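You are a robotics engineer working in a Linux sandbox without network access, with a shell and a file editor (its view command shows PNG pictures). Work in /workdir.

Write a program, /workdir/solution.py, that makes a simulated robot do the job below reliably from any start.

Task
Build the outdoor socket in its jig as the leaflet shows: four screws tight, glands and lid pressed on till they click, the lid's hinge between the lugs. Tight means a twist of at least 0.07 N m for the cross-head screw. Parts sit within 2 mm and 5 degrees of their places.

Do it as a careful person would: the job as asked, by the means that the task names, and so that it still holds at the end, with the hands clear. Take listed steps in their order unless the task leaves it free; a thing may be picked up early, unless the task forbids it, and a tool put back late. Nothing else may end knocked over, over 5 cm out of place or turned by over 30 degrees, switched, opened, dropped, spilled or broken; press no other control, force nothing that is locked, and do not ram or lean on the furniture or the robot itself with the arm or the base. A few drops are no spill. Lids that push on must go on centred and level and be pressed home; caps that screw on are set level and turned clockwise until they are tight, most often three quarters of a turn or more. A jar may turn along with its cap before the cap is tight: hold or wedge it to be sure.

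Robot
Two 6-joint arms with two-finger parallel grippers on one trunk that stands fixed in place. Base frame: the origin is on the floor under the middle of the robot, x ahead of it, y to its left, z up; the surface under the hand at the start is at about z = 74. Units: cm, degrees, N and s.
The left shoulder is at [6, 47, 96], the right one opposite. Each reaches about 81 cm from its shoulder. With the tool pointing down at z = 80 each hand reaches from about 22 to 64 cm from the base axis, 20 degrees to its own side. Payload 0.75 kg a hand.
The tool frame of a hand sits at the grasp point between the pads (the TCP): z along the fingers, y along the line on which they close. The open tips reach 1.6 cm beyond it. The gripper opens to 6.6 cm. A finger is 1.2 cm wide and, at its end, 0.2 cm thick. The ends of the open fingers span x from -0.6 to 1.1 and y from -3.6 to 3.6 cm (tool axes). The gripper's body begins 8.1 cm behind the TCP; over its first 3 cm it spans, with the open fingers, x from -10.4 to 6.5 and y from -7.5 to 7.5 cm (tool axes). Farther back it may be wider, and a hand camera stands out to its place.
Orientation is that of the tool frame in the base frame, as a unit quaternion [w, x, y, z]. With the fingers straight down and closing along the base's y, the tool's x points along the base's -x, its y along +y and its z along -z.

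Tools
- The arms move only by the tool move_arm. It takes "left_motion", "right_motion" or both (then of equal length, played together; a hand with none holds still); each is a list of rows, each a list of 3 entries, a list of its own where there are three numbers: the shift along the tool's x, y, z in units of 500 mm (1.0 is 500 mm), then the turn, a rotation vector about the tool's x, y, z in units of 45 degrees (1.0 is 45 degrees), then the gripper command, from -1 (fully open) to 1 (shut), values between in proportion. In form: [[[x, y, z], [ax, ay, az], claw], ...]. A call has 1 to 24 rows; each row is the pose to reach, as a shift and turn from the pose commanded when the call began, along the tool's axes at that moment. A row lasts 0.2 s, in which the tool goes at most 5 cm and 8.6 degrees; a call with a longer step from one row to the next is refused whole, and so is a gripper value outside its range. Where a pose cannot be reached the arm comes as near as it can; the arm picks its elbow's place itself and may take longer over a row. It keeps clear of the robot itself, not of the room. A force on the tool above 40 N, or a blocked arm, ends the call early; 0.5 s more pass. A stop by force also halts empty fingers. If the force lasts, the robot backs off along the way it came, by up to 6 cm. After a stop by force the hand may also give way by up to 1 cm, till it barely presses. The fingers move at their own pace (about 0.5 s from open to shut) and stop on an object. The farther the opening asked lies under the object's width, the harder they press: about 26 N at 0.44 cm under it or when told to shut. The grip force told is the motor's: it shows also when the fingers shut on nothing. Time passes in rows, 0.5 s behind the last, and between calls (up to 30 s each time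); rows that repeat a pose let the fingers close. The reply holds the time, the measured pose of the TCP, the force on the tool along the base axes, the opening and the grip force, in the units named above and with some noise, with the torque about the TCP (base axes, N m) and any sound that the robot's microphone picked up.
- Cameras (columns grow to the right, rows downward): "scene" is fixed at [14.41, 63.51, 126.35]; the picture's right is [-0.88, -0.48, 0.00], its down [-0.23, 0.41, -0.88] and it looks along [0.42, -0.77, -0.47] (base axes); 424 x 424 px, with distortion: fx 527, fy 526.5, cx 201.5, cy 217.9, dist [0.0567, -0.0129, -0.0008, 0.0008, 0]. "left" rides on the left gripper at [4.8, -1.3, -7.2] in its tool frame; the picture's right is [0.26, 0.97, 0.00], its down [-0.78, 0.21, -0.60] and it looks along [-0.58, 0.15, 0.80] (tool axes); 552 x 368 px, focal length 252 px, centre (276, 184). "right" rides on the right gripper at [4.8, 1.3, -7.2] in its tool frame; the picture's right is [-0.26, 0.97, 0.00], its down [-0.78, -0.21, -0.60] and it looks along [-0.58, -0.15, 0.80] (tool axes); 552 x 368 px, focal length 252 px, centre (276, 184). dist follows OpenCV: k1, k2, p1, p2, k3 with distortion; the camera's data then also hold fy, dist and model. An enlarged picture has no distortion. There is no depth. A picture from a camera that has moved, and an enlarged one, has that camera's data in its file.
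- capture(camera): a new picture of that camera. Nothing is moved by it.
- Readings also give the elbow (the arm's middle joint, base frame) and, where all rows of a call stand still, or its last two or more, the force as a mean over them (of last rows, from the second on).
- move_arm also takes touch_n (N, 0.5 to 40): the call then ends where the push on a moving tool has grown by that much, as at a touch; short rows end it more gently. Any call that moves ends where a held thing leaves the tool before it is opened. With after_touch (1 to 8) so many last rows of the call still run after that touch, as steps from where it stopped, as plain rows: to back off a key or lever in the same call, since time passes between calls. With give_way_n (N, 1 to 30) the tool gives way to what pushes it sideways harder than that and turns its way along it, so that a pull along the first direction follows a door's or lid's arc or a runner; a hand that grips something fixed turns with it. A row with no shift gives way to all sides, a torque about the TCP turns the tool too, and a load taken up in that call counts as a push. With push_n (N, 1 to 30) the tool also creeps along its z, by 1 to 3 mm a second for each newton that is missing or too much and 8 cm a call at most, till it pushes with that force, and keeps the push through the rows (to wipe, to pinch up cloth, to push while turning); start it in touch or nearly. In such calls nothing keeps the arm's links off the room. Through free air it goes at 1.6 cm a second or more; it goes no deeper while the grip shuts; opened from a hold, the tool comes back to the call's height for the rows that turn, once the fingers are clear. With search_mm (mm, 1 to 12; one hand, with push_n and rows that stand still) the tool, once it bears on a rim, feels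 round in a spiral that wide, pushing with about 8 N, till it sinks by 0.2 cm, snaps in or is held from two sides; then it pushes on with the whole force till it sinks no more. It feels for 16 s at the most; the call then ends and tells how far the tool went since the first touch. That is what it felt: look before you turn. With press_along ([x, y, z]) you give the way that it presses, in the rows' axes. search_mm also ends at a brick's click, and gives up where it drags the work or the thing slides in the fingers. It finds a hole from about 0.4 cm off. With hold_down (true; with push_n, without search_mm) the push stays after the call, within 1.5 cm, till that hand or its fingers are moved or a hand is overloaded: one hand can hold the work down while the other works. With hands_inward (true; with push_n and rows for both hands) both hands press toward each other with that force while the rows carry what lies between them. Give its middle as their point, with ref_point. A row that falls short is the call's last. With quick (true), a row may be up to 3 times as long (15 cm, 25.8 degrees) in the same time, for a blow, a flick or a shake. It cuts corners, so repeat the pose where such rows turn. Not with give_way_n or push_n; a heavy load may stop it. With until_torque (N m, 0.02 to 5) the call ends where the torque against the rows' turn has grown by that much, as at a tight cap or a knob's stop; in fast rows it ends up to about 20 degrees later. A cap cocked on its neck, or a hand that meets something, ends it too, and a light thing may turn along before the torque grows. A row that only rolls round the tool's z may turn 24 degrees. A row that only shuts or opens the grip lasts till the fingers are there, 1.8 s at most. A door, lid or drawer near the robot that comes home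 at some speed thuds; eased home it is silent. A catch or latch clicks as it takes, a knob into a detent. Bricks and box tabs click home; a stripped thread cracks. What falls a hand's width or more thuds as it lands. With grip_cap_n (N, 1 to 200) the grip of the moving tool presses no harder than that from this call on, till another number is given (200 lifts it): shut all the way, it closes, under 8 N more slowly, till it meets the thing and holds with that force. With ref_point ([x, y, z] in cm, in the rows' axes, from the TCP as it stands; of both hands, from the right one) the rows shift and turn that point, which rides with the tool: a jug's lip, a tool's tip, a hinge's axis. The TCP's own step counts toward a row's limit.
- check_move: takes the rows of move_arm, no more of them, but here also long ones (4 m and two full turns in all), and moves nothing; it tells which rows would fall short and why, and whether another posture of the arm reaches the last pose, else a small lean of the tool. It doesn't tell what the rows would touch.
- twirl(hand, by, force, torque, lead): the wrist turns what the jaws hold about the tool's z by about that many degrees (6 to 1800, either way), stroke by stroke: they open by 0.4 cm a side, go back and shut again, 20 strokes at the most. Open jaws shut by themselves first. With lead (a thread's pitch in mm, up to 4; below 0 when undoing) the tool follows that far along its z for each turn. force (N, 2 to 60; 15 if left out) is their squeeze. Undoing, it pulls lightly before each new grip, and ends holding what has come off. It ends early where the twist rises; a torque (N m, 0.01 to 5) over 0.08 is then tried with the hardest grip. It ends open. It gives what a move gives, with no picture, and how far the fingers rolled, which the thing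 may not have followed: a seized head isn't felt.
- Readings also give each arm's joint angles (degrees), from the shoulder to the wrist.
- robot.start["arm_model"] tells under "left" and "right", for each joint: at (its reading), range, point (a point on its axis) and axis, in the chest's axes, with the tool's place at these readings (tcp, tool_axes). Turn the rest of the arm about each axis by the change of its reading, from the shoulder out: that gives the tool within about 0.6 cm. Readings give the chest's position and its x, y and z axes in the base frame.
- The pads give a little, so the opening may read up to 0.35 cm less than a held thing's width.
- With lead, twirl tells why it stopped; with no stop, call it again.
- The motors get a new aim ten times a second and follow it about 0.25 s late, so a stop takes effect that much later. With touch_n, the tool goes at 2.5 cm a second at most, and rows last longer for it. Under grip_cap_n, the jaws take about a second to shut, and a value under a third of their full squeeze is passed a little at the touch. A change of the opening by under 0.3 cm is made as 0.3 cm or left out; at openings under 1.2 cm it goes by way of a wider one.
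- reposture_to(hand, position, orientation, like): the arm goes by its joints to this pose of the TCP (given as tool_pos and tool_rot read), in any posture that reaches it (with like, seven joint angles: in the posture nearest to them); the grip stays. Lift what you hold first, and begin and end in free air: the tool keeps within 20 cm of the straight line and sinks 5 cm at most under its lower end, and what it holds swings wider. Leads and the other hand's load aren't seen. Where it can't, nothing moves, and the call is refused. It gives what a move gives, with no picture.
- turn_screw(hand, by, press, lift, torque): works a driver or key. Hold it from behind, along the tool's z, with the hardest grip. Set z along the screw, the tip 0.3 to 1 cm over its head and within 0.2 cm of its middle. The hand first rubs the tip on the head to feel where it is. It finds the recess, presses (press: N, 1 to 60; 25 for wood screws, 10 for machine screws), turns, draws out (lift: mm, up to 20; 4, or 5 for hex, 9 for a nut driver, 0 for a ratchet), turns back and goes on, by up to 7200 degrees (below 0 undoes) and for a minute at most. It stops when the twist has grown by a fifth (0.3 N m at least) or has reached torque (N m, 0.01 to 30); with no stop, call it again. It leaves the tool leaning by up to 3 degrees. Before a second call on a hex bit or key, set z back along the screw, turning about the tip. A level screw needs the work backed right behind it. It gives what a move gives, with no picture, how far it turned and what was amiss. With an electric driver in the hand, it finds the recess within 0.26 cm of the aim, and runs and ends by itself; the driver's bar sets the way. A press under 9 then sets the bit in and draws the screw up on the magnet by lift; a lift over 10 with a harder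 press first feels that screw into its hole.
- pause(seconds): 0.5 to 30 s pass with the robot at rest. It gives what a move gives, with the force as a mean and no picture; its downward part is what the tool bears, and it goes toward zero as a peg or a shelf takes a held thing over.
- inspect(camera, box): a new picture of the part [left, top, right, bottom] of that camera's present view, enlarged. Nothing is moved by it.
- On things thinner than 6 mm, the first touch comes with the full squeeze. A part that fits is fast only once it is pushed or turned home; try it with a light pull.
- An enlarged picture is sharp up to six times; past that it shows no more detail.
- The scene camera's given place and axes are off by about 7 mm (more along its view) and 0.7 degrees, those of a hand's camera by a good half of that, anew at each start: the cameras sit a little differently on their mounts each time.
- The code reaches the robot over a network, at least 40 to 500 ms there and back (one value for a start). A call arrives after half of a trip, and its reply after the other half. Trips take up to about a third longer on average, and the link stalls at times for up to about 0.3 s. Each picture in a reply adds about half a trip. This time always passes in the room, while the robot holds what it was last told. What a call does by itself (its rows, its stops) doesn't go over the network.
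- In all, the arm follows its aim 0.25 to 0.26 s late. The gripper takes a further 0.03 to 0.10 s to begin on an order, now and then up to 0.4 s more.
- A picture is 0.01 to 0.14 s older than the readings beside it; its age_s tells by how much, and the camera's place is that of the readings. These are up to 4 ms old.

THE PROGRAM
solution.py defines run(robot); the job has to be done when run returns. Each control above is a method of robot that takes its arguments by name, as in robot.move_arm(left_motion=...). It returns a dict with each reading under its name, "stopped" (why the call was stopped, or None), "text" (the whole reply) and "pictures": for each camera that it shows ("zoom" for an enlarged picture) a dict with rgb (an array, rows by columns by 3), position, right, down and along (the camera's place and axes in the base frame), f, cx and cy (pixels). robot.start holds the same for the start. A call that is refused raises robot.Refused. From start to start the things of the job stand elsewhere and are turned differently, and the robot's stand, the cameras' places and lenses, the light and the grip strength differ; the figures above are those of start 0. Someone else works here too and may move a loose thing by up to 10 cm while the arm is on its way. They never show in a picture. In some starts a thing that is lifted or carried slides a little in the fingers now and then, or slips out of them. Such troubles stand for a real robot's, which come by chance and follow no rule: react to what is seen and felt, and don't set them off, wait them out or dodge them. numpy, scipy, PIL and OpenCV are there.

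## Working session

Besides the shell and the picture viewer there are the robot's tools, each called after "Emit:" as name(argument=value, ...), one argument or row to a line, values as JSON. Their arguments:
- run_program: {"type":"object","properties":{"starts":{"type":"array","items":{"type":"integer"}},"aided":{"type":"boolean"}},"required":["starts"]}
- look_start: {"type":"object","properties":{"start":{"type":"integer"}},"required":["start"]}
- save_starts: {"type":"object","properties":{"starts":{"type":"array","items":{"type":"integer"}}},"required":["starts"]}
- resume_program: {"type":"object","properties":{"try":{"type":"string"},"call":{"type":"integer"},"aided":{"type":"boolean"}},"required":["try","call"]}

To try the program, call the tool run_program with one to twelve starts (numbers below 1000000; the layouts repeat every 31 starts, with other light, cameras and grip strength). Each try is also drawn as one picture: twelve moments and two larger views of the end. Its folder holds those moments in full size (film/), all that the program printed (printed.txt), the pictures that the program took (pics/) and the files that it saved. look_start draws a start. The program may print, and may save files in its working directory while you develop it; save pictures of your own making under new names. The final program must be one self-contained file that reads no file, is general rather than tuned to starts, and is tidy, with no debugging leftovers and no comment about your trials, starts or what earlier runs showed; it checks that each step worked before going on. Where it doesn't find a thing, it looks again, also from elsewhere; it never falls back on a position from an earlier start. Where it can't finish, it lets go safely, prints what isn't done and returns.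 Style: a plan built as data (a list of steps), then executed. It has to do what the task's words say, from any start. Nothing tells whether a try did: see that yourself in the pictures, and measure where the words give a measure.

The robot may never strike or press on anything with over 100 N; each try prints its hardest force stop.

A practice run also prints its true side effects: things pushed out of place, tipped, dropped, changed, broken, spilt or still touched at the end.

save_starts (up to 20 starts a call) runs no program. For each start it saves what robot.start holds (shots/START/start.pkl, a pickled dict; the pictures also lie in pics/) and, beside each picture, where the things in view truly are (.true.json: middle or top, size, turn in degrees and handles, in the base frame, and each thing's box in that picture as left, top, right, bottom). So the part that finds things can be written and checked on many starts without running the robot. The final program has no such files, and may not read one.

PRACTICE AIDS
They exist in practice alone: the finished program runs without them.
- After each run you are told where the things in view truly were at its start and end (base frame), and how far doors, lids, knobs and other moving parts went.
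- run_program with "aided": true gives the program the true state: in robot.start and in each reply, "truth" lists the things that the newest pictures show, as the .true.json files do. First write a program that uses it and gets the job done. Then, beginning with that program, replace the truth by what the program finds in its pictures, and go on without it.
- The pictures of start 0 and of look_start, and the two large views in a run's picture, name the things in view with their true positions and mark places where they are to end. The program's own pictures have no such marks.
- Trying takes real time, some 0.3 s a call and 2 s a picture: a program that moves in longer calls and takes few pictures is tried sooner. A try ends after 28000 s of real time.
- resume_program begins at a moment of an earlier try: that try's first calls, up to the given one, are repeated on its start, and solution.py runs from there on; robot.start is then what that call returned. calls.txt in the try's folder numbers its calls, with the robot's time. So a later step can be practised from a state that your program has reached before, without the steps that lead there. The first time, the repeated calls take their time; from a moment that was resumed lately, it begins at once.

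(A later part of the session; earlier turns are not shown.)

```bash
cd /workdir; cat src/50_arm.py; cat dev/full.py; cat dev/lib.py
```

```text
# ---------------------------------------------------------------- the arms

class Trouble(Exception):
    """A step did not go as it should."""


class Slipped(Trouble):
    """What the hand held has left it."""


OPEN = 6.6
TIP = np.array([0.375, 0, 1.6])          # between the fingers' ends, in the tool's frame
TOOL_AXES = np.array([[0.0, 0, 1], [0, 1, 0], [-1, 0, 0]])
# Joints: heading, upper arm's pitch, elbow's bend, forearm's roll, wrist's pitch, wrist's roll.
JOINT_LOW = np.array([-170, -175, 5, -175, -100, -175.0])
JOINT_HIGH = np.array([170, -9.2, 140, 175, 121, 175.0])
MARGINS = np.array([1, 1, 3, 2, 1, 2])                       # how much room to its limits each needs
EASY = np.array([0, -60, 60, 0, 60, 0.0])
FRICTION = np.array([0.35, 0.72, 0.5, 0.15, 0.2, 0.25])      # half of each joint's dead band
SAG = np.array([0, 0.65, -0.25, 0, 0.35, 0])                 # where each rests, from its aim
STIFFNESS = np.array([125.0, 440, 390, 100, 200, 60])        # N cm per degree
# How far the readings may be off: for each joint, for the shoulder's place, and for what is left over at the tool.
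ERRORS = np.array([0.7, 0.6, 0.6, 2.0, 1.6, 2.5, 0.6, 0.6, 0.2, 0.06, 0.06, 0.06, 0.25, 0.25, 0.25])


def about(axis, angle):
    c, s = math.cos(math.radians(angle)), math.sin(math.radians(angle))
    return np.array([[[1, 0, 0], [0, c, -s], [0, s, c]], [[c, 0, s], [0, 1, 0], [-s, 0, c]],
                     [[c, -s, 0], [s, c, 0], [0, 0, 1]]][axis])


class Arm:
    """One arm, steered by its joints so that their friction and softness can be made up for.

    The hand truly lies a little off the pose that the motors read.  A Kalman filter learns the
    `errors` behind that from what its camera sees.
    """

    def __init__(self, robot, side):
        self.robot, self.side = robot, side
        self.sign = 1 if side == 'right' else -1
        model = robot.start['arm_model'][side]
        points = np.array(model['point'])
        self.shoulder = points[1] + robot.start['chest position']
        self.upper, self.fore = norm(points[3] - points[1]), norm(points[5] - points[3])
        self.hand = norm(model['tcp'] - points[5])
        self.errors, self.covariance = np.zeros(len(ERRORS)), np.diag(ERRORS ** 2)
        self.held = self.grip = self.grasped = self.lifted = None
        self.heard = ''
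        self.read(robot.start)
        self.lens = Picture(robot.start['pictures'][side])
        self.camera = inv(self.reading) @ self.lens.T
        self.aim, self.sighted, self.claw = self.q.copy(), self.q, -1.0
        self.sag, self.way = SAG.copy(), np.zeros(6)

    # ---- kinematics

    def read(self, reply):
        w, x, y, z = reply[self.side + '_tool_rot']
        self.reading = pose(reply[self.side + '_tool_pos'], Rotation.from_quat([x, y, z, w]).as_matrix())
        wrist = np.array(reply[self.side + '_joint angles'][4:]) * (self.sign, 1, self.sign)
        self.q = min(self.postures(self.reading), key=lambda q: np.abs(wrap(q[3:] - wrist)).sum())
        self.width = reply[self.side + '_grip_width']
        self.force = np.array(reply.get(self.side + '_mean force', reply[self.side + '_wrist_force']))

    @property
    def T(self):
        return self.tool(self.q)

    def links(self, q):
        """The tool's pose as it would be read, and a point on each joint's axis with the axis."""
        base = about(2, q[0])
        elbow = self.shoulder + base @ about(1, q[1])[:, 0] * self.upper
        fore = base @ about(1, q[1] + q[2])
        wrist = elbow + fore[:, 0] * self.fore
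        rolled = fore @ about(0, q[3])
        hand = rolled @ about(1, q[4]) @ about(0, q[5])
        points = np.array([self.shoulder, self.shoulder, elbow, wrist, wrist, wrist])
        axes = np.array([Z, base[:, 1], base[:, 1], fore[:, 0], rolled[:, 1], hand[:, 0]])
        return pose(wrist + hand[:, 0] * self.hand, hand @ TOOL_AXES), points, axes

    def true_links(self, q):
        T, points, axes = self.links(q + self.errors[:6])
        return pose(self.errors[6:9]) @ T @ twist(self.errors[9:]), points + self.errors[6:9], axes

    def tool(self, q):
        return self.true_links(q)[0]

    def postures(self, reading):
        """The two sets of joint angles that give a reading, whether the joints allow them or not."""
        x, y, z = reading[:3, 3] - reading[:3, 2] * self.hand - self.shoulder
        c = (x * x + y * y + z * z - self.upper ** 2 - self.fore ** 2) / (2 * self.upper * self.fore)
        bend = math.acos(min(max(c, -1), 1))
        pitch = -math.atan2(z, math.hypot(x, y)) - math.atan2(
            self.fore * math.sin(bend), self.upper + self.fore * math.cos(bend))
        arm = [math.degrees(a) for a in (math.atan2(y, x), pitch, bend)]
        W = (about(2, arm[0]) @ about(1, arm[1] + arm[2])).T @ reading[:3, :3] @ TOOL_AXES.T
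        a, b, c = np.degrees([math.atan2(W[1, 0], -W[2, 0]), math.acos(min(max(W[0, 0], -1), 1)),
                              math.atan2(W[0, 1], W[0, 2])])
        return np.array([arm + [a, b, c], arm + [wrap(a + 180), -b, wrap(c + 180)]])

    def true_postures(self, T):
        return self.postures(pose(-self.errors[6:9]) @ T @ twist(-self.errors[9:])) - self.errors[:6]

    def solve(self, T, near=EASY, spare=0.0):
        """Joint angles for a tool pose, the wrist as near to `near` as may be; None if there are none."""
        both = self.true_postures(T)
        return min(both[self.leeway(both) > spare], key=lambda q: np.abs(q - near)[3:] @ (1, 1, 0.3), default=None)

    def through(self, poses, spare=0.0):
        """Joint angles for tool poses that lie near each other, all with the wrist bent the same way; None if there are none."""
        def strain(way):
            return np.abs(way[0] - EASY)[3:] @ (1, 1, 0.3) + 100 * max(3 - self.leeway(way).min(), 0)

        ways = np.stack([self.true_postures(T) for T in poses], 1)
        good = (self.leeway(ways).min(1) > spare) & (np.abs(ways - ways[:, :1]).max((1, 2)) < 45)
        return min(ways[good], key=strain, default=None)

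    @staticmethod
    def leeway(q):
        return (np.minimum(q - JOINT_LOW, JOINT_HIGH - q) / MARGINS).min(-1)

    def line(self, T, step=1.0, q=None):
        """Joint angles along the straight way to a pose."""
        path = [self.q if q is None else q]
        start = self.tool(path[0])
        d = untwist(inv(start) @ T)
        count = int(np.ceil(max(norm(d[:3]) / step, norm(d[3:]) / (3 * step), 1e-3)))
        for k in range(1, count + 1):
            path.append(self.solve(start @ twist(d * k / count), path[-1]))
            if path[-1] is None or np.abs(path[-1] - path[-2]).max() > 40:
                raise Trouble('the %s arm cannot go straight to where it should' % self.side)
        return path[1:]

    def give(self, q, force, point):
        """How far the joints yield to a force that the tool exerts at a point of its frame."""
        T, points, axes = self.links(q)
        return np.sum(axes * np.cross(apply(T, point) - points, force), 1) / STIFFNESS

    @staticmethod
    def apart(a, b):
        return np.abs(a - b) @ (1, 1, 0.6, 0.3, 0.3, 0.2)

    def off(self, T, point=TIP):
        """From where a point of the tool would be at pose T to where it is."""
        return apply(self.T, point) - apply(T, point)

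    # ---- errors of the readings

    def slopes(self, frame, q):
        """How each error shifts and turns a frame that rides with the tool, in that frame's own axes."""
        T, points, axes = self.true_links(q)
        turns = np.vstack([axes, np.zeros((6, 3)), T[:3, :3].T])
        shifts = np.radians(np.cross(turns, frame[:3, 3] - np.vstack([points, np.tile(T[:3, 3], (9, 1))])))
        shifts[6:12] = np.vstack([np.eye(3), T[:3, :3].T])
        return np.hstack([shifts @ frame[:3, :3], turns @ frame[:3, :3]]).T

    def doubt(self, frame, q=None):
        """Covariance of the pose in which the hand will find a frame of the room."""
        H = self.slopes(frame, self.q if q is None else q)
        return H @ self.covariance @ H.T

    def age(self):
        """What is left over at the tool holds only near the posture in which it was seen."""
        kept = np.r_[np.full(9, 0.99995), np.full(6, 0.85 * math.exp(-self.apart(self.q, self.sighted) / 40))]
        self.covariance = self.covariance * np.outer(kept, kept) + np.diag((1 - kept ** 2) * ERRORS ** 2)
        self.errors, self.sighted = self.errors * kept, self.q

    def forget(self):
        self.covariance = self.covariance + np.diag(0.05 * ERRORS ** 2)

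    def correct(self, seen, noise, known, loose, limit=60):
        """Learns from a thing that is `seen` in the tool's frame and `known` in the room, each with its covariance.

        Gives the thing's likeliest pose; None if the two differ by more than `limit` times their variance.
        """
        before, P = self.errors, self.covariance
        for _ in range(3):
            H = self.slopes(self.T @ seen, self.q)
            miss = untwist(inv(self.T @ seen) @ known) + H @ (self.errors - before)
            weight = inv(H @ P @ H.T + noise + loose)
            self.errors = before + P @ H.T @ weight @ miss
        print('    chi %.1f' % (miss @ weight @ miss), miss.round(2), np.sqrt(np.diag(noise)).round(2), self.errors[:9].round(1))  # DEV
        if miss @ weight @ miss > limit:
            self.errors = before
            return None
        self.covariance = P - P @ H.T @ weight @ H @ P
        return known @ twist(-loose @ weight @ miss)

    # ---- moves

    def rows(self, aims):
        start = inv(self.links(self.aim)[0])
        steps = [untwist(start @ self.links(q)[0]) for q in aims]
        for last, d in zip(steps, steps[1:]):
            d[3:] = min(d[3:], d[3:] - 360 * unit(d[3:]), key=lambda turn: norm(turn - last[3:]))
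        return {self.side + '_motion': [[(d[:3] / 50).tolist(), (d[3:] / 45).tolist(), float(self.claw)]
                                        for d in steps]}

    def allowed(self, path):
        """Whether the robot lets the arm along a path, which it is told most closely where the wrist is nearly straight."""
        length = np.cumsum([1 + 40 / (abs(q[4]) + 4) for q in path])
        marks = np.unique(np.searchsorted(length, np.linspace(0, length[-1], 25)[1:]))
        return 'short' not in self.robot.check_move(**self.rows([path[k] for k in marks]))['text']

    def send(self, aims, rest=1, **options):
        """Has the motors run through these joint angles.  Tells why they stopped early, if so."""
        path = [self.aim]
        for q in aims:
            for pieces in itertools.count(1):
                piece = [path[-1] + (q - path[-1]) * k / pieces for k in range(pieces + 1)]
                tools = [self.links(p)[0] for p in piece]
                steps = np.array([untwist(inv(a) @ b) for a, b in zip(tools, tools[1:])])
                if norm(steps[:, :3], axis=1).max() < 4.5 and norm(steps[:, 3:], axis=1).max() < 8:
                    break
            path += piece[1:]
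        path = path[1:] + path[-1:] * rest
        for part in np.array_split(path, (len(path) + 23) // 24):
            reply = self.robot.move_arm(**self.rows(part), **options)
            self.read(reply)
            self.aim = part[-1].copy()
            self.heard += reply['text']
            if reply['stopped']:
                self.aim = self.q.copy()
            if self.held and self.width < max(self.grasped - 0.6, self.grasped / 2):
                lost, self.held = self.held, None
                lost.T = self.T @ self.grip
                lost.lose(fallen=True)
                raise Slipped('the %s slipped out of the fingers' % lost.name)
            if reply['stopped']:
                return reply['stopped']
            if 'out of reach' in reply['text']:
                self.reset()
                raise Trouble('the %s arm fell short of a pose' % self.side)
        return None

    def reset(self):
        """Makes the pose that is commanded the one that is read."""
        x, y, z, w = Rotation.from_matrix(self.reading[:3, :3]).as_quat()
        self.aim = self.q.copy()
        with contextlib.suppress(self.robot.Refused):
            self.read(self.robot.reposture_to(hand=self.side, position=self.reading[:3, 3].tolist(),
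                                              orientation=[w, x, y, z]))

    def follow(self, path, learn=0.6, rest=1, **options):
        """Runs the joints along a path, each aimed ahead by its friction and its sag."""
        start, last, aims = self.q, self.q, []
        way = np.where(np.abs(path[-1] - start) > 0.05, np.sign(path[-1] - start), 0)
        for k, q in enumerate(path):
            moving = np.abs(q - last) > 0.25
            way = np.where(moving, np.sign(q - last), way)
            last = np.where(moving, q, last)
            aims += [p + way * FRICTION - self.sag for p in ([start, q] if k == 0 else [q])]
        stopped = self.send(aims, rest, **options)
        if not stopped:
            moved = np.abs(np.array(path) - start).max(0) > 0.3
            self.sag += learn * np.clip(self.q - path[-1], -1.5, 1.5) * moved
        self.way = way
        return stopped

    def go(self, T, step=1.0, **options):
        return self.follow(self.line(T, step), **options)

    def settle(self, T, way=-Z, point=TIP, within=0.08, depth=0.2, tries=6):
        """Comes to rest at T with every joint last turned as it will turn when going on along `way`.

        Tells whether a point of the tool got to `within` of its place across that way, and to `depth` along it.
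        """
        q = self.line(T)[-1]
        back = self.line(pose(-way * 0.7) @ T, q=q)[-1] - q
        back = np.where(back < 0, -1, 1) * np.maximum(np.abs(back), 0.4)
        for attempt in range(tries):
            lead = self.line(self.tool(q + back))
            stopped = self.follow(lead + [q + back * k for k in (1, 0.65, 0.35, 0.15, 0)], learn=max(0.8 / (1 + attempt / 2), 0.3), rest=2)
            if stopped:
                raise Trouble('the %s arm was stopped: %s' % (self.side, stopped))
            if self.near(T, way, point, within, depth):
                return True
        return False

    def near(self, T, way, point, within, depth):
        off = self.off(T, point)
        return norm(np.cross(off, way)) < within and abs(off @ way) < depth

    def feel(self, T, way, beyond, point=TIP, force=3.0, step=0.2):
        """Goes on along `way` to T and `beyond`, in steps, till it meets that force.  Gives how far short of T it is."""
        short, free = -self.off(T, point) @ way, self.force
        for left in np.arange(short - step, -beyond - step, -step):
            q = self.line(pose(-way * left) @ T)[-1]
            self.way = np.where(np.abs(q - self.q) > 0.5, np.sign(q - self.q), self.way)
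            stopped = self.send([q + self.way * FRICTION - self.sag], rest=2)
            short = -self.off(T, point) @ way
            print('   feel left %.2f short %.2f' % (left, short), self.off(T, point).round(2), (self.force - free).round(1))  # DEV
            if stopped or (free - self.force) @ way > force or short - left > 0.6 + force / 12:
                break
        return short

    def wriggle(self, T, way, point, strokes, depth, tries=1):
        """Bears on toward T, beyond what the tool touches, to one side after another.  Tells whether it got to `depth` of T.

        With several `tries` for a stroke, each is aimed farther by what friction has held the tool back.
        """
        lag = np.zeros(3)
        for stroke in strokes:
            for _ in range(tries):
                aim = pose(stroke + lag) @ T
                if self.solve(aim) is not None:
                    self.go(aim, learn=0, rest=2)
                off = self.off(T, point)
                print('   wriggle', np.round(stroke, 2), lag.round(2), off.round(2), self.force.round(1))  # DEV
                if -off @ way < depth:
                    return True
                miss = np.cross(way, np.cross(stroke - off, way))
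                if tries > 1 and norm(miss) > 0.08:
                    lag = np.clip(lag + np.clip(miss, -0.25, 0.25), -0.8, 0.8)
                else:
                    break
            lag = lag / 2
        return False

    def push(self, forces, point=TIP, T=None, rest=3):
        """Exerts these forces in turn at a point of the tool, which stays at T or where it is."""
        q = self.q if T is None else self.line(T)[-1]
        loads = [self.give(q, force, point) for force in forces]
        return self.send([q - self.sag + d + np.clip(2 * d, -0.7 * FRICTION, 0.7 * FRICTION) for d in loads], rest)

    def jaws(self, opening, squeeze=200):
        """Sets the opening; 0 shuts the fingers with at most that force."""
        self.claw = float(np.clip(1 - 2 * opening / OPEN, -1, 1))
        for _ in range(4):
            before = self.width
            self.send([self.aim], rest=4, grip_cap_n=squeeze)
            if abs(self.width - opening) < 0.15 or abs(self.width - before) < 0.05:
                break
def experiment(b):
    import time,traceback
    for k,(task,step,*args) in enumerate(PLAN):
        if k<(b.extra or 0): continue
        b.extra=k; mark(b,'s%d'%k); print('STEP',k,task); t0=time.process_time()
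        for attempt in range(7):
            try: step(b,*args); break
            except (Trouble,b.robot.Refused) as e: print('TROUBLE in',k,task,':',e)
        else: b.give_up(); return
        print('CPU %.0f'%(time.process_time()-t0))
    print('ALL DONE')
import glob,sys
sys.path.insert(0,'/workdir/dev')
from u import save,mont,load,truth
import pickle,json,time
import os
for _f in sorted(glob.glob('/workdir/src/*.py')):
    if os.path.basename(_f)<os.environ.get('UPTO','89'): exec(compile(open(_f).read(),_f,'exec'))
np.set_printoptions(suppress=True,linewidth=200,precision=3)
def picfile(run,i):
    f=glob.glob(f'/workdir/runs/{run:03d}_*/pics/{i:03d}_*.png')[0]
    d=json.load(open(f[:-3]+'json')); d['rgb']=cv2.imread(f)[...,::-1].copy(); return Picture(d)
def draw(pic,items,k=2,crop=True,gain=1.0):
    im=cv2.resize(np.clip(pic.rgb*float(gain),0,255).astype(np.uint8),None,fx=k,fy=k,interpolation=cv2.INTER_CUBIC); us=[]
    for i,(sh,T) in enumerate(items):
        o=Outline(pic,sh,T,[x for j,x in enumerate(items) if j!=i],3.0)
        if not len(o.P): continue
        u,n,off,w=o.search(pic,T,3); g=(w*np.exp(-.5*(off/1.)**2)).max(1)
        if i==0: us=u
        for p,q,sg in zip(u,g,o.signed):
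            c=((0,255,0) if sg else (0,255,255)) if q>.3 else ((255,0,0) if sg else (255,0,255))
            x,y=np.round((p+.5)*k-.5).astype(int); im[max(y,0):y+2,max(x,0):x+2]=c
    if crop and len(us):
        a=np.maximum((us.min(0)-15)*k,0).astype(int); b=((us.max(0)+15)*k).astype(int); im=im[a[1]:b[1],a[0]:b[0]]
    return im
def tune(make,par,free,obs,iters=6,widths=(3,1.5,1),step=0.01,verbose=True,prior=None):
    "obs: list of [pic,T,others]; refines poses and the shape's parameters together"
    for it in range(iters):
        wd=widths[min(it*len(widths)//iters,len(widths)-1)]
        sh=make(**par); H=np.eye(len(free))/0.3**2; b=np.zeros(len(free))
        shp=[make(**{**par,k:par[k]+step}) for k in free]; sc=[]
        from scipy.spatial import cKDTree
        for ob in obs:
            pic=ob[0]; f=refine(pic,sh,ob[1],ob[2],widths=(wd,),prior=prior); ob[1]=T=f.T; sc.append(f.score)
            o=Outline(pic,sh,T,ob[2],2.0); u,n,off,w=o.search(pic,T,int(2.5*wd+2))
            near=w*np.exp(-.5*(off/wd)**2); tot=near.sum(1); r=(near*off).sum(1)/np.maximum(tot,1e-9); W=tot/(tot+.25)
            J=o.slopes(pic,T,np.zeros(3)); K=[]
            for s2 in shp:
                o2=Outline(pic,s2,T,ob[2],2.0); u2,n2=o2.project(pic,T)
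                dd,ii=cKDTree(np.c_[u2,n2*6]).query(np.c_[u,n*6])
                K.append(np.where(dd<2.5,np.sum((u2[ii]-u)*unit(n+n2[ii]),1)/step,0))
            K=np.array(K).T; A=(J.T*W)@J+(np.eye(6)*1e-3 if prior is None else prior); B=(J.T*W)@K; Ai=inv(A)
            H+=(K.T*W)@K-B.T@Ai@B; b+=(K.T*W)@r-B.T@Ai@((J.T*W)@r)
        d=np.linalg.solve(H,b)
        for k,x in zip(free,d): par[k]+=float(np.clip(x,-.15,.15))
    if verbose: print({k:round(v,3) for k,v in par.items()},'\n sd',np.sqrt(np.diag(inv(H))),'\n scores',np.round(sc,2))
    return par
def rectify(pic,T,o,a,b,ra,rb,ppc=40,gain=1.,grid=1.):
    "plane o+a*s+b*t in the frame T (camera frame); s to the right, t upward"
    s=np.arange(ra[0],ra[1],1/ppc); t=np.arange(rb[1],rb[0],-1/ppc); S,Tt=np.meshgrid(s,t)
    u=pic.pixels(apply(T,np.array(o)+S[...,None]*np.array(a)+Tt[...,None]*np.array(b))).astype(np.float32)
    im=np.clip(cv2.remap(pic.rgb,u[...,0],u[...,1],cv2.INTER_CUBIC)*float(gain),0,255).astype(np.uint8)
    for x in np.arange(np.ceil(ra[0]/grid)*grid,ra[1],grid):
        i=int(round((x-ra[0])*ppc)); im[::4,min(i,im.shape[1]-1)]=(255,0,0) if abs(x)<1e-6 else (0,255,0); cv2.putText(im,f'{x:g}',(i+1,10),0,.35,(255,255,0))
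    for y in np.arange(np.ceil(rb[0]/grid)*grid,rb[1],grid):
        j=int(round((rb[1]-y)*ppc)); im[min(j,im.shape[0]-1),::4]=(255,0,0) if abs(y)<1e-6 else (0,255,0); cv2.putText(im,f'{y:g}',(0,j-1),0,.35,(255,255,0))
    return im
def rundir(run): return sorted(glob.glob(f'/workdir/runs/{run}*'),key=len)[0]
def zoom(run,p):
    f=[f for f in sorted(glob.glob(rundir(run)+'/pics/*_zoom.png'),key=lambda f:int(f.split('/')[-1].split('_')[0])) if '/000_' not in f]
    n=pickle.load(open(rundir(run)+'/at_end.pkl','rb')).get('pics') or max(log(run))
    f=f[len(f)-n+p-1]
    d=json.load(open(f[:-3]+'json')); d['rgb']=cv2.imread(f)[...,::-1].copy(); return Picture(d)
SH={'jig':'JIG','stand':'STAND','electric driver':'DRIVER','box':'BOX','insert':'INSERT','lid':'LID','gasket':'GASKET','terminal strip':'STRIP','right gland':'GLAND','left gland':'GLAND','tool block':'BLOCK','hole in the tool block':'BORE','gasket rest':'REST'}
def shape_of(n): return make_fingers(n) if not isinstance(n,str) else SCREW_HOLE if n=='screw hole' else SCREW if 'screw' in n else globals()[SH[n]]
def log(run): return {e['p']:e for e in pickle.load(open(rundir(run)+'/log.pkl','rb'))}
def ob(run,p):
    e=log(run)[p]; return [zoom(run,p),e['T'],[(shape_of(n),T) for n,T in e['others']]]
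class Rb: pass
def bench(run,markname='end',cls=None):
    d=pickle.load(open(rundir(run)+'/at_%s.pkl'%markname,'rb')); r=Rb(); r.start=d['start']; r.n=0
    for v in r.start['pictures'].values(): v['rgb']=np.zeros((368,552,3),np.uint8)
    b=(cls or Job)(r)
    for a,s in zip(b.arms,d['arms']):
        a.__dict__.update(s); a.held=None if s['held'] is None else b.things[s['held']]
    for t,s in zip(b.things,d['things']):
        t.__dict__.update(s); t.hold([(b.things[i],T) for i,T in s['holds']])
    return b
def stand_at(b,e):
    arm=getattr(b,e['side']); arm.errors,arm.covariance,arm.q,arm.camera=e['errors'].copy(),e['P'],e['q'],e['camera']
    arm.reading=arm.links(arm.q)[0]; return arm

def look_of(e):
    sh=shape_of(e['name']); H=e.get('holds',[])
    return Shape(sh.solids+[s.moved(T) for n,T in H for s in shape_of(n).solids],sh.marks+[s.moved(T) for n,T in H for s in shape_of(n).marks])
def why(b,part,poses,seated,arms=None,show=25):
    rows=[]
    for arm in arms or b.arms:
      for T in poses:
        for g in part.grips:
            drop,lift,op=(g.drop,part.lift,g.loose) if seated else (0,3.,g.opening)
            q=arm.solve(T@pose(Z*drop)@g.T,np.array([0,0,0,0,60,0]),spare=2)
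            if q is None: continue
            ab=arm.solve(T@pose(Z*lift)@g.T,q,spare=2)
            B=b.balls(arm,q,op,False); gaps={t.name:round(float(b.room(B,[t],False)),2) for t in b.placed(part)}; gaps['table']=round(float(b.room(B,[],False)),2)
            k=min(gaps,key=gaps.get)
            if gaps[k]>=gaps['table']: k='table/back'
            rows.append((min(gaps.values()),arm.side[0],g.lean,'F' if g.flipped else 'n',(T@g.T)[:3,2].round(2),(T@g.T)[:3,1].round(2),k,q.round(0),None if ab is None else round(np.abs(ab-q).max())))
    for r in sorted(rows,key=lambda r:-r[0])[:show]: print(*r)
```

```bash
cd /workdir; cat src/10_geom.py src/40_parts.py; cat src/30_vision.py
```

```text
"""Builds the outdoor socket in its jig.

Lengths are in cm and angles in degrees.  Poses are 4x4 matrices.  Every part has a
frame that is parallel to the jig's once the part is in place: x toward the lugs,
y along the glands, z up.
"""
import contextlib
import copy
import functools
import itertools
import math

import cv2
import numpy as np
from scipy.spatial import ConvexHull, cKDTree
from scipy.spatial.transform import Rotation

inv = np.linalg.inv
norm = np.linalg.norm
X, Y, Z = np.eye(3)
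TABLE = 74.0
BACK = 70.5          # the hands keep before this line, behind which the leaflet stands
TRUNK = (18.5, 83.5)  # how far the robot's own body comes forward, and up
CORNERS = [(-1, -1), (-1, 1), (1, 1), (1, -1)]


# ---------------------------------------------------------------- geometry

def rot(vector):
    """Rotation matrix of a rotation vector."""
    return cv2.Rodrigues(np.radians(np.asarray(vector, float)))[0]


def rotvec(R):
    return np.degrees(Rotation.from_matrix(R[:3, :3]).as_rotvec())


def pose(p=(0, 0, 0), R=None):
    T = np.eye(4)
    T[:3, 3] = p
    if R is not None:
        T[:3, :3] = R[:3, :3]
    return T


def turned(vector):
    return pose(R=rot(vector))


def flat(x, y, z, yaw=0.0):
    return pose((x, y, z), rot(Z * yaw))


def apply(T, points):
    return np.asarray(points, float) @ T[:3, :3].T + T[:3, 3]


def unit(v):
    return v / np.maximum(norm(v, axis=-1, keepdims=True), 1e-12)


def wrap(angle, period=360.0):
    return (angle + period / 2) % period - period / 2


def yaw_of(T):
    return np.degrees(np.arctan2(T[1, 0] - T[0, 1], T[0, 0] + T[1, 1]))


def angle_between(a, b):
    return np.degrees(np.arctan2(norm(np.cross(a, b)), a @ b))


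def swing(a, b):
    """The smallest rotation that takes direction a to direction b."""
    return rot(unit(np.cross(a, b)) * angle_between(a, b))


def levelled(T, up=Z):
    """The pose T tipped about its origin till its own direction `up` is the vertical."""
    return pose(T[:3, 3], swing(T[:3, :3] @ up, Z) @ T[:3, :3])


def twist(d):
    """Pose of a six-vector: shift, then rotation vector."""
    return pose(d[:3], rot(d[3:]))


def untwist(T):
    return np.r_[T[:3, 3], rotvec(T)]


def pointing(yaw, lean):
    """Tool axes with the fingers down, leaning by `lean` toward the heading `yaw`."""
    return rot(Z * yaw) @ rot(-Y * lean) @ np.diag([-1.0, 1.0, -1.0])


# ---------------------------------------------------------------- the things

HOLE = 2.29          # the screw holes lie this far off both axes
BOX_HEIGHT = 5.0
POCKET = 0.76        # height of the rim of the pocket in the box
FLANGE = 5.6         # height of the insert's flange over the plate
GLAND_HEIGHT = 1.92  # of the gland holes' middle in the box
BORE_DEPTH = 6.4     # how deep the driver's bit stands in the tool block
PLATE = 75.4         # height of the jig's plate
GLAND_PLACES = [(2.05, y, 0) for y in (-3.5, 3.72)]                  # on the stand
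SCREW_PLACES = [(-2.19, y, 0.9) for y in (5.5, 1.9, -1.7, -5.3)]


def make_jig():
    inner, outer, leg, top = 3.075, 3.83, 1.905, 5.61
    solids = [Solid(bevelled(6.16, 6.16, TABLE - PLATE - 0.1, 0, 0.15), 'slate', 1)]
    section = [(inner, 0), (outer, 0), (outer, top), (inner + 0.24, top), (inner, top - 0.52)]
    for sx, sy in CORNERS:
        bolt = lathe([(0.465, 0), (0.38, 0.09), (0.14, 0.15)], 16, (sx * 5.14, sy * 5.14))
        wall = np.array([(a, b, z) for a, z in section for b in (leg, a)])
        solids += [Solid(bolt, 'bright', 1), Solid(wall * (sx, sy, 1), 'steel'),
                   Solid(wall[:, [1, 0, 2]] * (sx, sy, 1), 'steel')]
    return Shape(solids)


def make_box():
    inner, outline = 2.705, rounded(3, 3, 0.55)
    solids, marks, mouth = [Solid(prism(outline, 0, 0.3), 'white', 1)], [], []
    wall = np.vstack([outline[outline[:, 0] >= np.abs(outline[:, 1]) - 1e-6], [(inner, inner), (inner, -inner)]])
    arc = ring(0.44, 16, (HOLE, HOLE))[12:7:-1]
    boss = np.vstack([[(inner, HOLE - 0.44)], arc, [(HOLE - 0.44, inner)]])
    for k in range(4):
        F = turned(Z * 90 * k)
        solids.append(Solid(apply(F, prism(wall, 0, BOX_HEIGHT)), 'white', 1))
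        solids.append(Solid(apply(F, prism(np.vstack([boss, [(inner, inner)]]), 0, BOX_HEIGHT)), 'white', 0))
        marks.append(Mark(ring(0.2, 16, (HOLE, HOLE)), BOX_HEIGHT, 'hole', F))
        mouth.append(boss @ F[:2, :2].T)
    solids.append(Solid(prism(rounded(2.0, 1.11), 0, POCKET), 'white', 0))
    marks += [Mark(np.vstack(mouth), BOX_HEIGHT, 'hole')] + [Mark(rounded(*r), POCKET, 'plain') for r in ((2.0, 1.11), (1.74, 0.82))]
    for side in (-1, 1):
        F = pose(Z * GLAND_HEIGHT, rot(X * 90 * side))
        marks += [Mark(ring(0.97, 24), 3, 'plain', F), Mark(ring(0.97, 24), -inner, 'plain', F)]
    return Shape(solids, marks)


def make_strip():
    marks = [Mark(ring(0.244, 16, (1.1 * i, 0.4 * j)), 1.43, 'brass') for i in (-1, 0, 1) for j in (-1, 1)]
    marks += [Mark(ring(0.22, 16, (1.1 * i, 0)), 0.81, 'brass', pose(Z * 0.6, rot(X * 90 * j)))
              for i in (-1, 0, 1) for j in (-1, 1)]
    return Shape([Solid(bevelled(1.7, 0.8, 0, 1.4, 0.12), 'white', 1)], marks)


def make_gasket():
    holes = [ring(2.6, 48)] + [ring(0.287, 16, (HOLE * sx, HOLE * sy)) for sx, sy in CORNERS]
    return Shape([Solid(prism(rounded(3, 3, 0.59), 0, 0.2), 'black', 1)],
                 [Mark(h, 0.2, 'black', depth=0.2, inside=False) for h in holes])


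def make_insert():
    """Its origin lies on the underside of the flange."""
    solids = [Solid(prism(rounded(3, 3, 0.6), 0, 0.4), 'blue'), Solid(lathe([(2.31, 0.4), (2.31, 1.11)], 48), 'blue'),
              Solid(lathe([(2.15, -0.9), (2.52, -0.45), (2.52, 0)]), 'black', 1),
              Solid(lathe([(1.85, -2.9), (2.15, -1.85), (2.15, -0.9)], 12), 'black', 0)]
    solids += [Solid(bevelled(0.4, 0.16, 0.3, 1.5, 0.1, (2.8, 1.2 * s)), 'blue', 1) for s in (-1, 1)]
    marks = [Mark(ring(0.24, 16, (HOLE * sx, HOLE * sy)), 0, 'blue', face, inside=False)
             for sx, sy in CORNERS for face in (pose(Z * 0.4), turned(X * 180))]
    marks += [Mark(rounded(0.42, 0.1, 0.09), 1.11, 'hole', flat(x, y, 0, yaw))
              for x, y, yaw in ((0.42, 0, 0), (-0.965, 0.815, 30), (-0.965, -0.815, -30))]
    marks += [Mark(ring(0.28, 16, at), 2.9, 'brass', turned(X * 180)) for at in ring(1.26, 3, phase=60)]
    return Shape(solids, marks)


def make_lid():
    return Shape([Solid(lathe([(2.65, 0), (2.65, 0.8), (2.605, 0.905), (2.5, 0.95)], 48), 'blue', 1),
                  Solid(bevelled(0.42, 0.91, 0.37, 1.15, 0.12, (2.72, 0)), 'blue', 1),
                  Solid(bevelled(0.6, 0.87, 0.3, 0.74, 0.05, (-2.58, 0)), 'blue', 1),
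                  Solid(apply(pose((2.81, 0, 0.75), rot(X * 90)), prism(ring(0.11, 12), -1.43, 1.43)), 'steel', 1)])


def make_gland():
    """Its origin lies on its shoulder; the thread points down."""
    flange = np.vstack([ring(1.185, 6, phase=a) for a in (-9, 9)])
    return Shape([Solid(lathe([(1.15, 0.37), (1.15, 0.87), (0.99, 1.145), (0.745, 1.345), (0.41, 1.39)]), 'white', 1),
                  Solid(prism(flange, 0, 0.37), 'white', 1), Solid(lathe([(0.96, -0.88), (0.96, 0)], 24), 'white', 1)],
                 [Mark(ring(0.36, 20), 1.39, 'plain'), Mark(ring(0.295, 20), 1.33, 'plain', depth=2.2)])


def make_screw():
    """Its origin lies on top of its head, whose side is a mirror and gives no outline."""
    return Shape([Solid(lathe([(0.46, -0.37), (0.46, -0.12), (0.366, 0)], 24), 'plain', 0),
                  Solid(lathe([(0.2, -1.98), (0.253, -1.93), (0.253, -0.37)], 24), 'bright', 1)],
                 [Mark(ring(0.366), 0, 'bright'), Mark(ring(0.285), 0, 'bright', inside=False)])


def make_driver():
    """Its origin is the tip of its bit."""
    solids = [Solid(bevelled(2.1, 2.06, 11.41, 22, 0.57), 'blue', 1),
              Solid(lathe([(0.7, 8.6), (1.49, 9.68), (1.49, 11.4)], 24), 'black', 1),
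              Solid(bevelled(1.57, 0.394, 10.11, 11.0, 0.1, (-1.57, 0)), 'red', 1),
              Solid(lathe([(0.08, 0), (0.29, 0.72), (0.29, 2.1)], 24), 'black', 1),
              Solid(lathe([(0.34, 2.1), (0.34, 8.6)], 24), 'black', 1)]
    return Shape(solids, [Mark(rounded(1.5, 3.09), 2.1, 'black', pose(Z * 15.9, rot(X * 90 * s))) for s in (-1, 1)])


def make_block():
    """The tool block with the hand driver in it, about the hole for the electric one."""
    handle = lathe([(1.0, 2.9), (1.48, 8.7), (1.5, 11.3), (1.1, 12.6)], 24, (0, -8.15))
    return Shape([Solid(prism(rounded(3.5, 9.5, 0, (0, -4.2)), -7, 0), 'wood', 0), Solid(handle, 'yellow', 1)],
                 [Mark(ring(0.55, 24), 0, 'hole')])


@functools.lru_cache(maxsize=8)
def make_fingers(opening):
    """The fingers in the tool's frame.  Only their straight front part gives an outline."""
    solids = []
    for s in (-1, 1):
        def section(back):
            return [(x, s * (opening / 2 + y), 1.6 - back) for x in (-0.11 - 0.36 * back, 0.86 + 0.205 * back)
                    for y in (0.1 * back, 0.23 + 0.432 * back)]
        root = [(x, s * (opening / 2 + y), z) for x, z in ((-2.7, -4.3), (2.9, -3.7), (2.9, -4.8), (2.1, -6.8), (-2.1, -6.8))
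                for y in (0.6, 2.7)]
        solids += [Solid(section(0) + section(3.6), 'black', 1), Solid(section(3.5) + root, 'black', 0)]
    return Shape(solids)


JIG, BOX, STRIP, GASKET, INSERT, LID = make_jig(), make_box(), make_strip(), make_gasket(), make_insert(), make_lid()
GLAND, SCREW, DRIVER, BLOCK = make_gland(), make_screw(), make_driver(), make_block()
BORE = Shape([Solid(prism(ring(0.55), -0.1, 0), 'wood', 0)], BLOCK.marks)
SCREW_HOLE = Shape([Solid(prism(ring(0.24), -0.1, 0), 'blue', 0)], [Mark(ring(0.24, 24), 0, 'blue', inside=False)])
STAND = Shape([Solid(prism(rounded(4.5, 8.5), -1.3, 0), 'brown', 1)])
REST = Shape([Solid(prism(rounded(4, 2), -1.3, -1.0), 'wood', 0)] +
             [Solid(prism(rounded(0.4, 1.9, 0, (x, 0)), -1.0, 0), 'wood', 0) for x in (-2.7, 2.7)])

# ---------------------------------------------------------------- vision

class Picture:
    """One picture, with the camera's pose as the robot reads it."""

    def __init__(self, data):
        self.rgb = data['rgb']
        self.f, self.centre = float(data['f']), np.array([data['cx'], data['cy']], float) - 0.5
        axes = np.c_[data['right'], data['down'], data['along']]
        self.T = pose(data['position'], Rotation.from_matrix(axes).as_matrix())
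        self.size = np.array(self.rgb.shape[1::-1])
        self.smooth = cv2.GaussianBlur(self.rgb.astype(np.float32), (0, 0), 0.8)

    def pixels(self, points):
        """Pixels of points that are given in the camera's frame."""
        return points[..., :2] / np.maximum(points[..., 2:], 0.1) * self.f + self.centre

    def rays(self, pixels):
        d = (np.asarray(pixels, float) - self.centre) / self.f
        return np.concatenate([d, np.ones_like(d[..., :1])], -1)

    def holds(self, pixels, margin=3):
        return np.all((pixels >= margin) & (pixels < self.size - 1 - margin), -1)

    def off_bench(self, pixels):
        """Which pixels show the room behind the bench, or its wood at so flat an angle that it glares."""
        d = unit(self.rays(pixels)) @ self.T[:3, :3].T
        far = self.T[0, 3] + d[:, 0] * (self.T[2, 3] - TABLE) / np.maximum(-d[:, 2], 0.01)
        return (d[:, 2] > -0.25) | (far > BACK)

    def colours(self, pixels):
        pixels = pixels.astype(np.float32)
        return cv2.remap(self.smooth, pixels[..., 0], pixels[..., 1], cv2.INTER_LINEAR,
                         borderMode=cv2.BORDER_REPLICATE)


def cast(scene, rays):
    """Depth, material and number of the shape that each ray of the camera meets."""
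    depth = np.full(len(rays), np.inf)
    material = np.full(len(rays), MATERIAL['wood'])
    owner = np.full(len(rays), -1)
    for i, (shape, T) in enumerate(scene):
        back = inv(T)
        d, m = shape.cast(back[:3, 3], rays @ back[:3, :3].T)
        near = d < depth
        depth[near], material[near], owner[near] = d[near], m[near], i
    return depth, material, owner


def along_edges(pic, T, a, b, spacing):
    """Evenly spaced points on the segments a-b, and the segment that each lies on."""
    length = norm(pic.pixels(apply(T, a)) - pic.pixels(apply(T, b)), axis=1)
    length = np.minimum(length, 1500) * (np.minimum(apply(T, a)[:, 2], apply(T, b)[:, 2]) > 1)
    ends = np.cumsum(length)
    s = np.arange(spacing / 2, ends[-1] if len(ends) else 0, spacing)
    i = np.searchsorted(ends, s)
    return b[i] + (a[i] - b[i]) * ((ends[i] - s) / length[i])[:, None], i


class Outline:
    """The edges that a shape at pose T (camera frame) shows among other shapes."""

    def __init__(self, pic, shape, T, others=(), spacing=4.0):
        eye = inv(T)[:3, 3]
        rows = [np.zeros((0, 14))]
        for piece in shape.solids + shape.marks:
            a, b, out, extra = piece.edges(eye)
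            if len(a):
                sunk = extra[:, None] * piece.up if isinstance(piece, Mark) else np.zeros_like(a)
                kind = np.full(len(a), 2) if isinstance(piece, Mark) else extra
                rows.append(np.c_[a, b, out, sunk, kind, np.full(len(a), piece.material)])
        rows = np.vstack(rows)
        top, i = along_edges(pic, T, rows[:, 0:3], rows[:, 3:6], spacing)
        seen = pic.holds(pic.pixels(apply(T, top)))
        top, rows = top[seen], rows[i[seen]]
        self.P, self.D = top - rows[:, 9:12], unit(rows[:, 3:6] - rows[:, 0:3])
        kind, material = rows[:, 12].astype(int), rows[:, 13].astype(int)
        u, n = self.project(pic, T)
        outward = pic.pixels(apply(T, self.P + 0.01 * rows[:, 6:9])) - u
        self.D[np.sum(outward * n, 1) < 0] *= -1
        n = self.project(pic, T)[1]
        C = apply(T, top)
        u, z, count = pic.pixels(C), C[:, 2], len(C)
        scene = [(shape, T)] + list(others)
        depth, met, owner = cast(scene, pic.rays(np.vstack([u - 1.2 * n, u + 1.2 * n])))
        d_in, d_out, m_in, m_out = depth[:count], depth[count:], met[:count], met[count:]
        slack = 0.03 + 5 * z / pic.f
        grazed = (owner[:count] == 0) & (kind == 0) & (m_in == material)
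        free = np.minimum(d_in + 3 * grazed, d_out) > z - slack
        own = (d_in < z + 6 * slack) & (owner[:count] == 0)
        m_in = np.where(kind == 2, material, m_in)
        differs = (m_in != m_out) | (kind == 2)
        mine = (m_in <= m_out) | (kind == 2)
        known = differs & ~(np.isinf(d_out) & pic.off_bench(u) & (kind != 2))
        self.look = np.where(mine[:, None], LOOK[m_in], -LOOK[m_out]) * known[:, None]
        keep = free & ((kind == 2) | own & (differs | (kind == 1) | (d_out > z + 0.25 + slack)))
        dark = (MATERIAL['black'], MATERIAL['slate'])
        keep &= ~(np.isin(m_in, dark) & np.isin(m_out, dark) & (kind != 2))
        keep &= ~((kind == 1) & (m_in != material))
        if others:
            wide = cast(others, pic.rays(np.vstack([u - 5 * n, u + 5 * n])))[0].reshape(2, -1)
            keep &= wide.min(0) > z - 0.6
        self.P, self.D, self.look = self.P[keep], self.D[keep], self.look[keep]
        self.signed = self.look.any(1)

    def project(self, pic, T):
        """Pixels of the points, and the edges' outward normals there."""
        u = pic.pixels(apply(T, self.P))
        t = unit(pic.pixels(apply(T, self.P + 0.01 * self.D)) - u)
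        return u, np.c_[t[:, 1], -t[:, 0]]

    def slopes(self, pic, T, pivot):
        """How far each point moves along its normal per cm and per degree about the pivot."""
        u, n = self.project(pic, T)
        C = apply(T, self.P)
        g = np.c_[n, -np.sum(n * C[:, :2], 1) / C[:, 2]] * (pic.f / C[:, 2:])
        g = g @ T[:3, :3]
        return np.c_[g, np.radians(np.cross(self.P - pivot, g))]

    def search(self, pic, T, reach):
        """Edges of the picture across each point: their offsets and how well they suit."""
        u, n = self.project(pic, T)
        s = np.arange(-reach - 3, reach + 4)
        t = np.c_[-n[:, 1], n[:, 0]]
        line = u[:, None] + s[:, None] * n[:, None]
        c = sum(pic.colours(line + k * t[:, None]) for k in (-1.5, 0, 1.5)) / 3
        step = np.log(c[:, :-4] + 10) - np.log(c[:, 4:] + 10)
        slope = c[:, 1:-3] - c[:, 3:-1]
        plain = np.where(self.signed[:, None], 0.25, 0.6) * norm(step, axis=2) / 1.7
        suits = np.einsum('nsk,nk->ns', step, self.look)
        suits = np.where(self.signed[:, None], np.maximum(suits, plain * 0.6), plain)
        g = norm(slope, axis=2)
        left, mid, right = g[:, :-2], g[:, 1:-1], g[:, 2:]
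        peak = (mid >= left) & (mid > right)
        offset = s[3:-3] + np.where(peak, 0.5 * (left - right) / np.minimum(left - 2 * mid + right, -1e-6), 0)
        suits = suits[:, 1:-1] ** 2
        return u, n, offset, peak * suits / (suits + 0.15 ** 2) * pic.holds(line[:, 3:-3], 1)


class Fit:
    """A pose in the camera's frame, with the share of the outline that the picture bears out."""

    def __init__(self, T, score=0.0, count=0, info=None, evidence=-np.inf):
        self.T, self.score, self.count, self.shown, self.evidence = T, score, count, 1.0, evidence
        self.info = np.zeros((6, 6)) if info is None else info


def spread(across, along, tilt, yaw, up=Z):
    """Prior weights for a pose that is known to so many cm and degrees across and along its own direction `up`."""
    axis = np.outer(up, up)
    return (np.kron(np.diag([across ** -2.0, tilt ** -2.0]), np.eye(3) - axis) +
            np.kron(np.diag([along ** -2.0, yaw ** -2.0]), axis))


def blur(covariance):
    """By how many cm a pose with that covariance is uncertain."""
    return math.sqrt(np.linalg.eigvalsh(covariance[:3, :3])[-1])


def refine(pic, shape, T, others=(), prior=None, mean=None, widths=(5, 2.5, 1.2, 0.8), spacing=4.0):
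    """Moves a pose till the shape's outline lies on the picture's edges."""
    prior = spread(1, 1, 5, 8) if prior is None else prior
    mean = T if mean is None else mean
    fit = Fit(T)
    haze = np.hypot(0.4, 0.008 * pic.f / max(apply(T, shape.centre)[2], 3))
    for width in widths:
        outline = Outline(pic, shape, T, others, spacing)
        if len(outline.P) < 8:
            return Fit(T)
        trust = 60 / (60 + len(outline.P) * spacing / 4) / (haze + 0.3 * width) ** 2
        for _ in range(2):
            _, _, offset, weight = outline.search(pic, T, int(2.5 * width + 2))
            J = outline.slopes(pic, T, np.zeros(3))
            away, d = untwist(inv(mean) @ T), np.zeros(6)
            for _ in range(6):
                near = weight * np.exp(-0.5 * ((offset - (J @ d)[:, None]) / width) ** 2)
                total = near.sum(1)
                w = trust * total / (total + 0.25)
                aim = np.sum(near * offset, 1) / np.maximum(total, 1e-9)
                info = (J.T * w) @ J
                d = np.linalg.solve(info + prior, (J.T * w) @ aim - prior @ away)
            T = T @ twist(d)
        share, borne = np.where(outline.signed, 1.0, 0.3), np.minimum(near.max(1) * 1.3, 1)
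        fit = Fit(T, float(borne @ share / share.sum()), len(J), info, np.sum(borne - 0.35))
    return fit


def sweep(pic, shape, guesses, reach, others=(), grain=2.0, keep=1):
    """Slides each guessed pose across the picture, shrunk by `grain`, by up to `reach` pixels.

    Gives the best ones, each as it looks there and as it was turned in the guess.
    """
    small = cv2.resize(pic.smooth, None, fx=1 / grain, fy=1 / grain, interpolation=cv2.INTER_AREA)
    small = cv2.GaussianBlur(np.log(small + 10), (0, 0), 0.8)
    gx, gy = (cv2.Sobel(small, cv2.CV_32F, *d) / 3 for d in ((1, 0), (0, 1)))
    k = int(np.ceil(reach / grain))
    maps, found = {}, []

    def response(look, sector):
        if (look, sector) not in maps:
            a = sector * np.pi / 8
            g = -(gx * np.cos(a) + gy * np.sin(a)), gx * np.sin(a) - gy * np.cos(a)
            across, along = (v @ np.float32(look) if any(look) else norm(v, axis=2) * 0.35 for v in g)
            v = np.maximum(across - 0.8 * np.abs(along), 0) ** 2
            maps[look, sector] = np.pad(v / (v + 0.12 ** 2), k + 1)
        return maps[look, sector]

    for T in guesses:
        outline = Outline(pic, shape, T, others, 3.0 * grain)
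        if len(outline.P) < 8:
            continue
        u, n = outline.project(pic, T)
        u = np.clip((u + 0.5) / grain, 0, np.array(small.shape[1::-1]) - 1).astype(int) + 1
        sectors = np.round(np.arctan2(n[:, 1], n[:, 0]) * 8 / np.pi).astype(int) % 16
        share = np.where(outline.signed, 1.0, 0.3)
        total = np.zeros((2 * k + 1, 2 * k + 1), np.float32)
        for (i, j), look, sector, w in zip(u, outline.look.tolist(), sectors, share):
            total += w * response(tuple(look), sector)[j:j + 2 * k + 1, i:i + 2 * k + 1]
        centre = apply(T, shape.centre)
        for _ in range(math.ceil(keep / len(guesses))):
            j, i = np.unravel_index(total.argmax(), total.shape)
            ray = pic.rays(pic.pixels(centre) + np.array([i - k, j - k]) * grain)
            slid = pose(R=swing(centre, ray)) @ T
            found.append((total[j, i] / (share.sum() + 5), slid, pose(slid[:3, 3], T)))
            total[max(j - 5, 0):j + 6, max(i - 5, 0):i + 6] = 0
    return [f[1:] for f in sorted(found, key=lambda f: -f[0])[:keep]]
```

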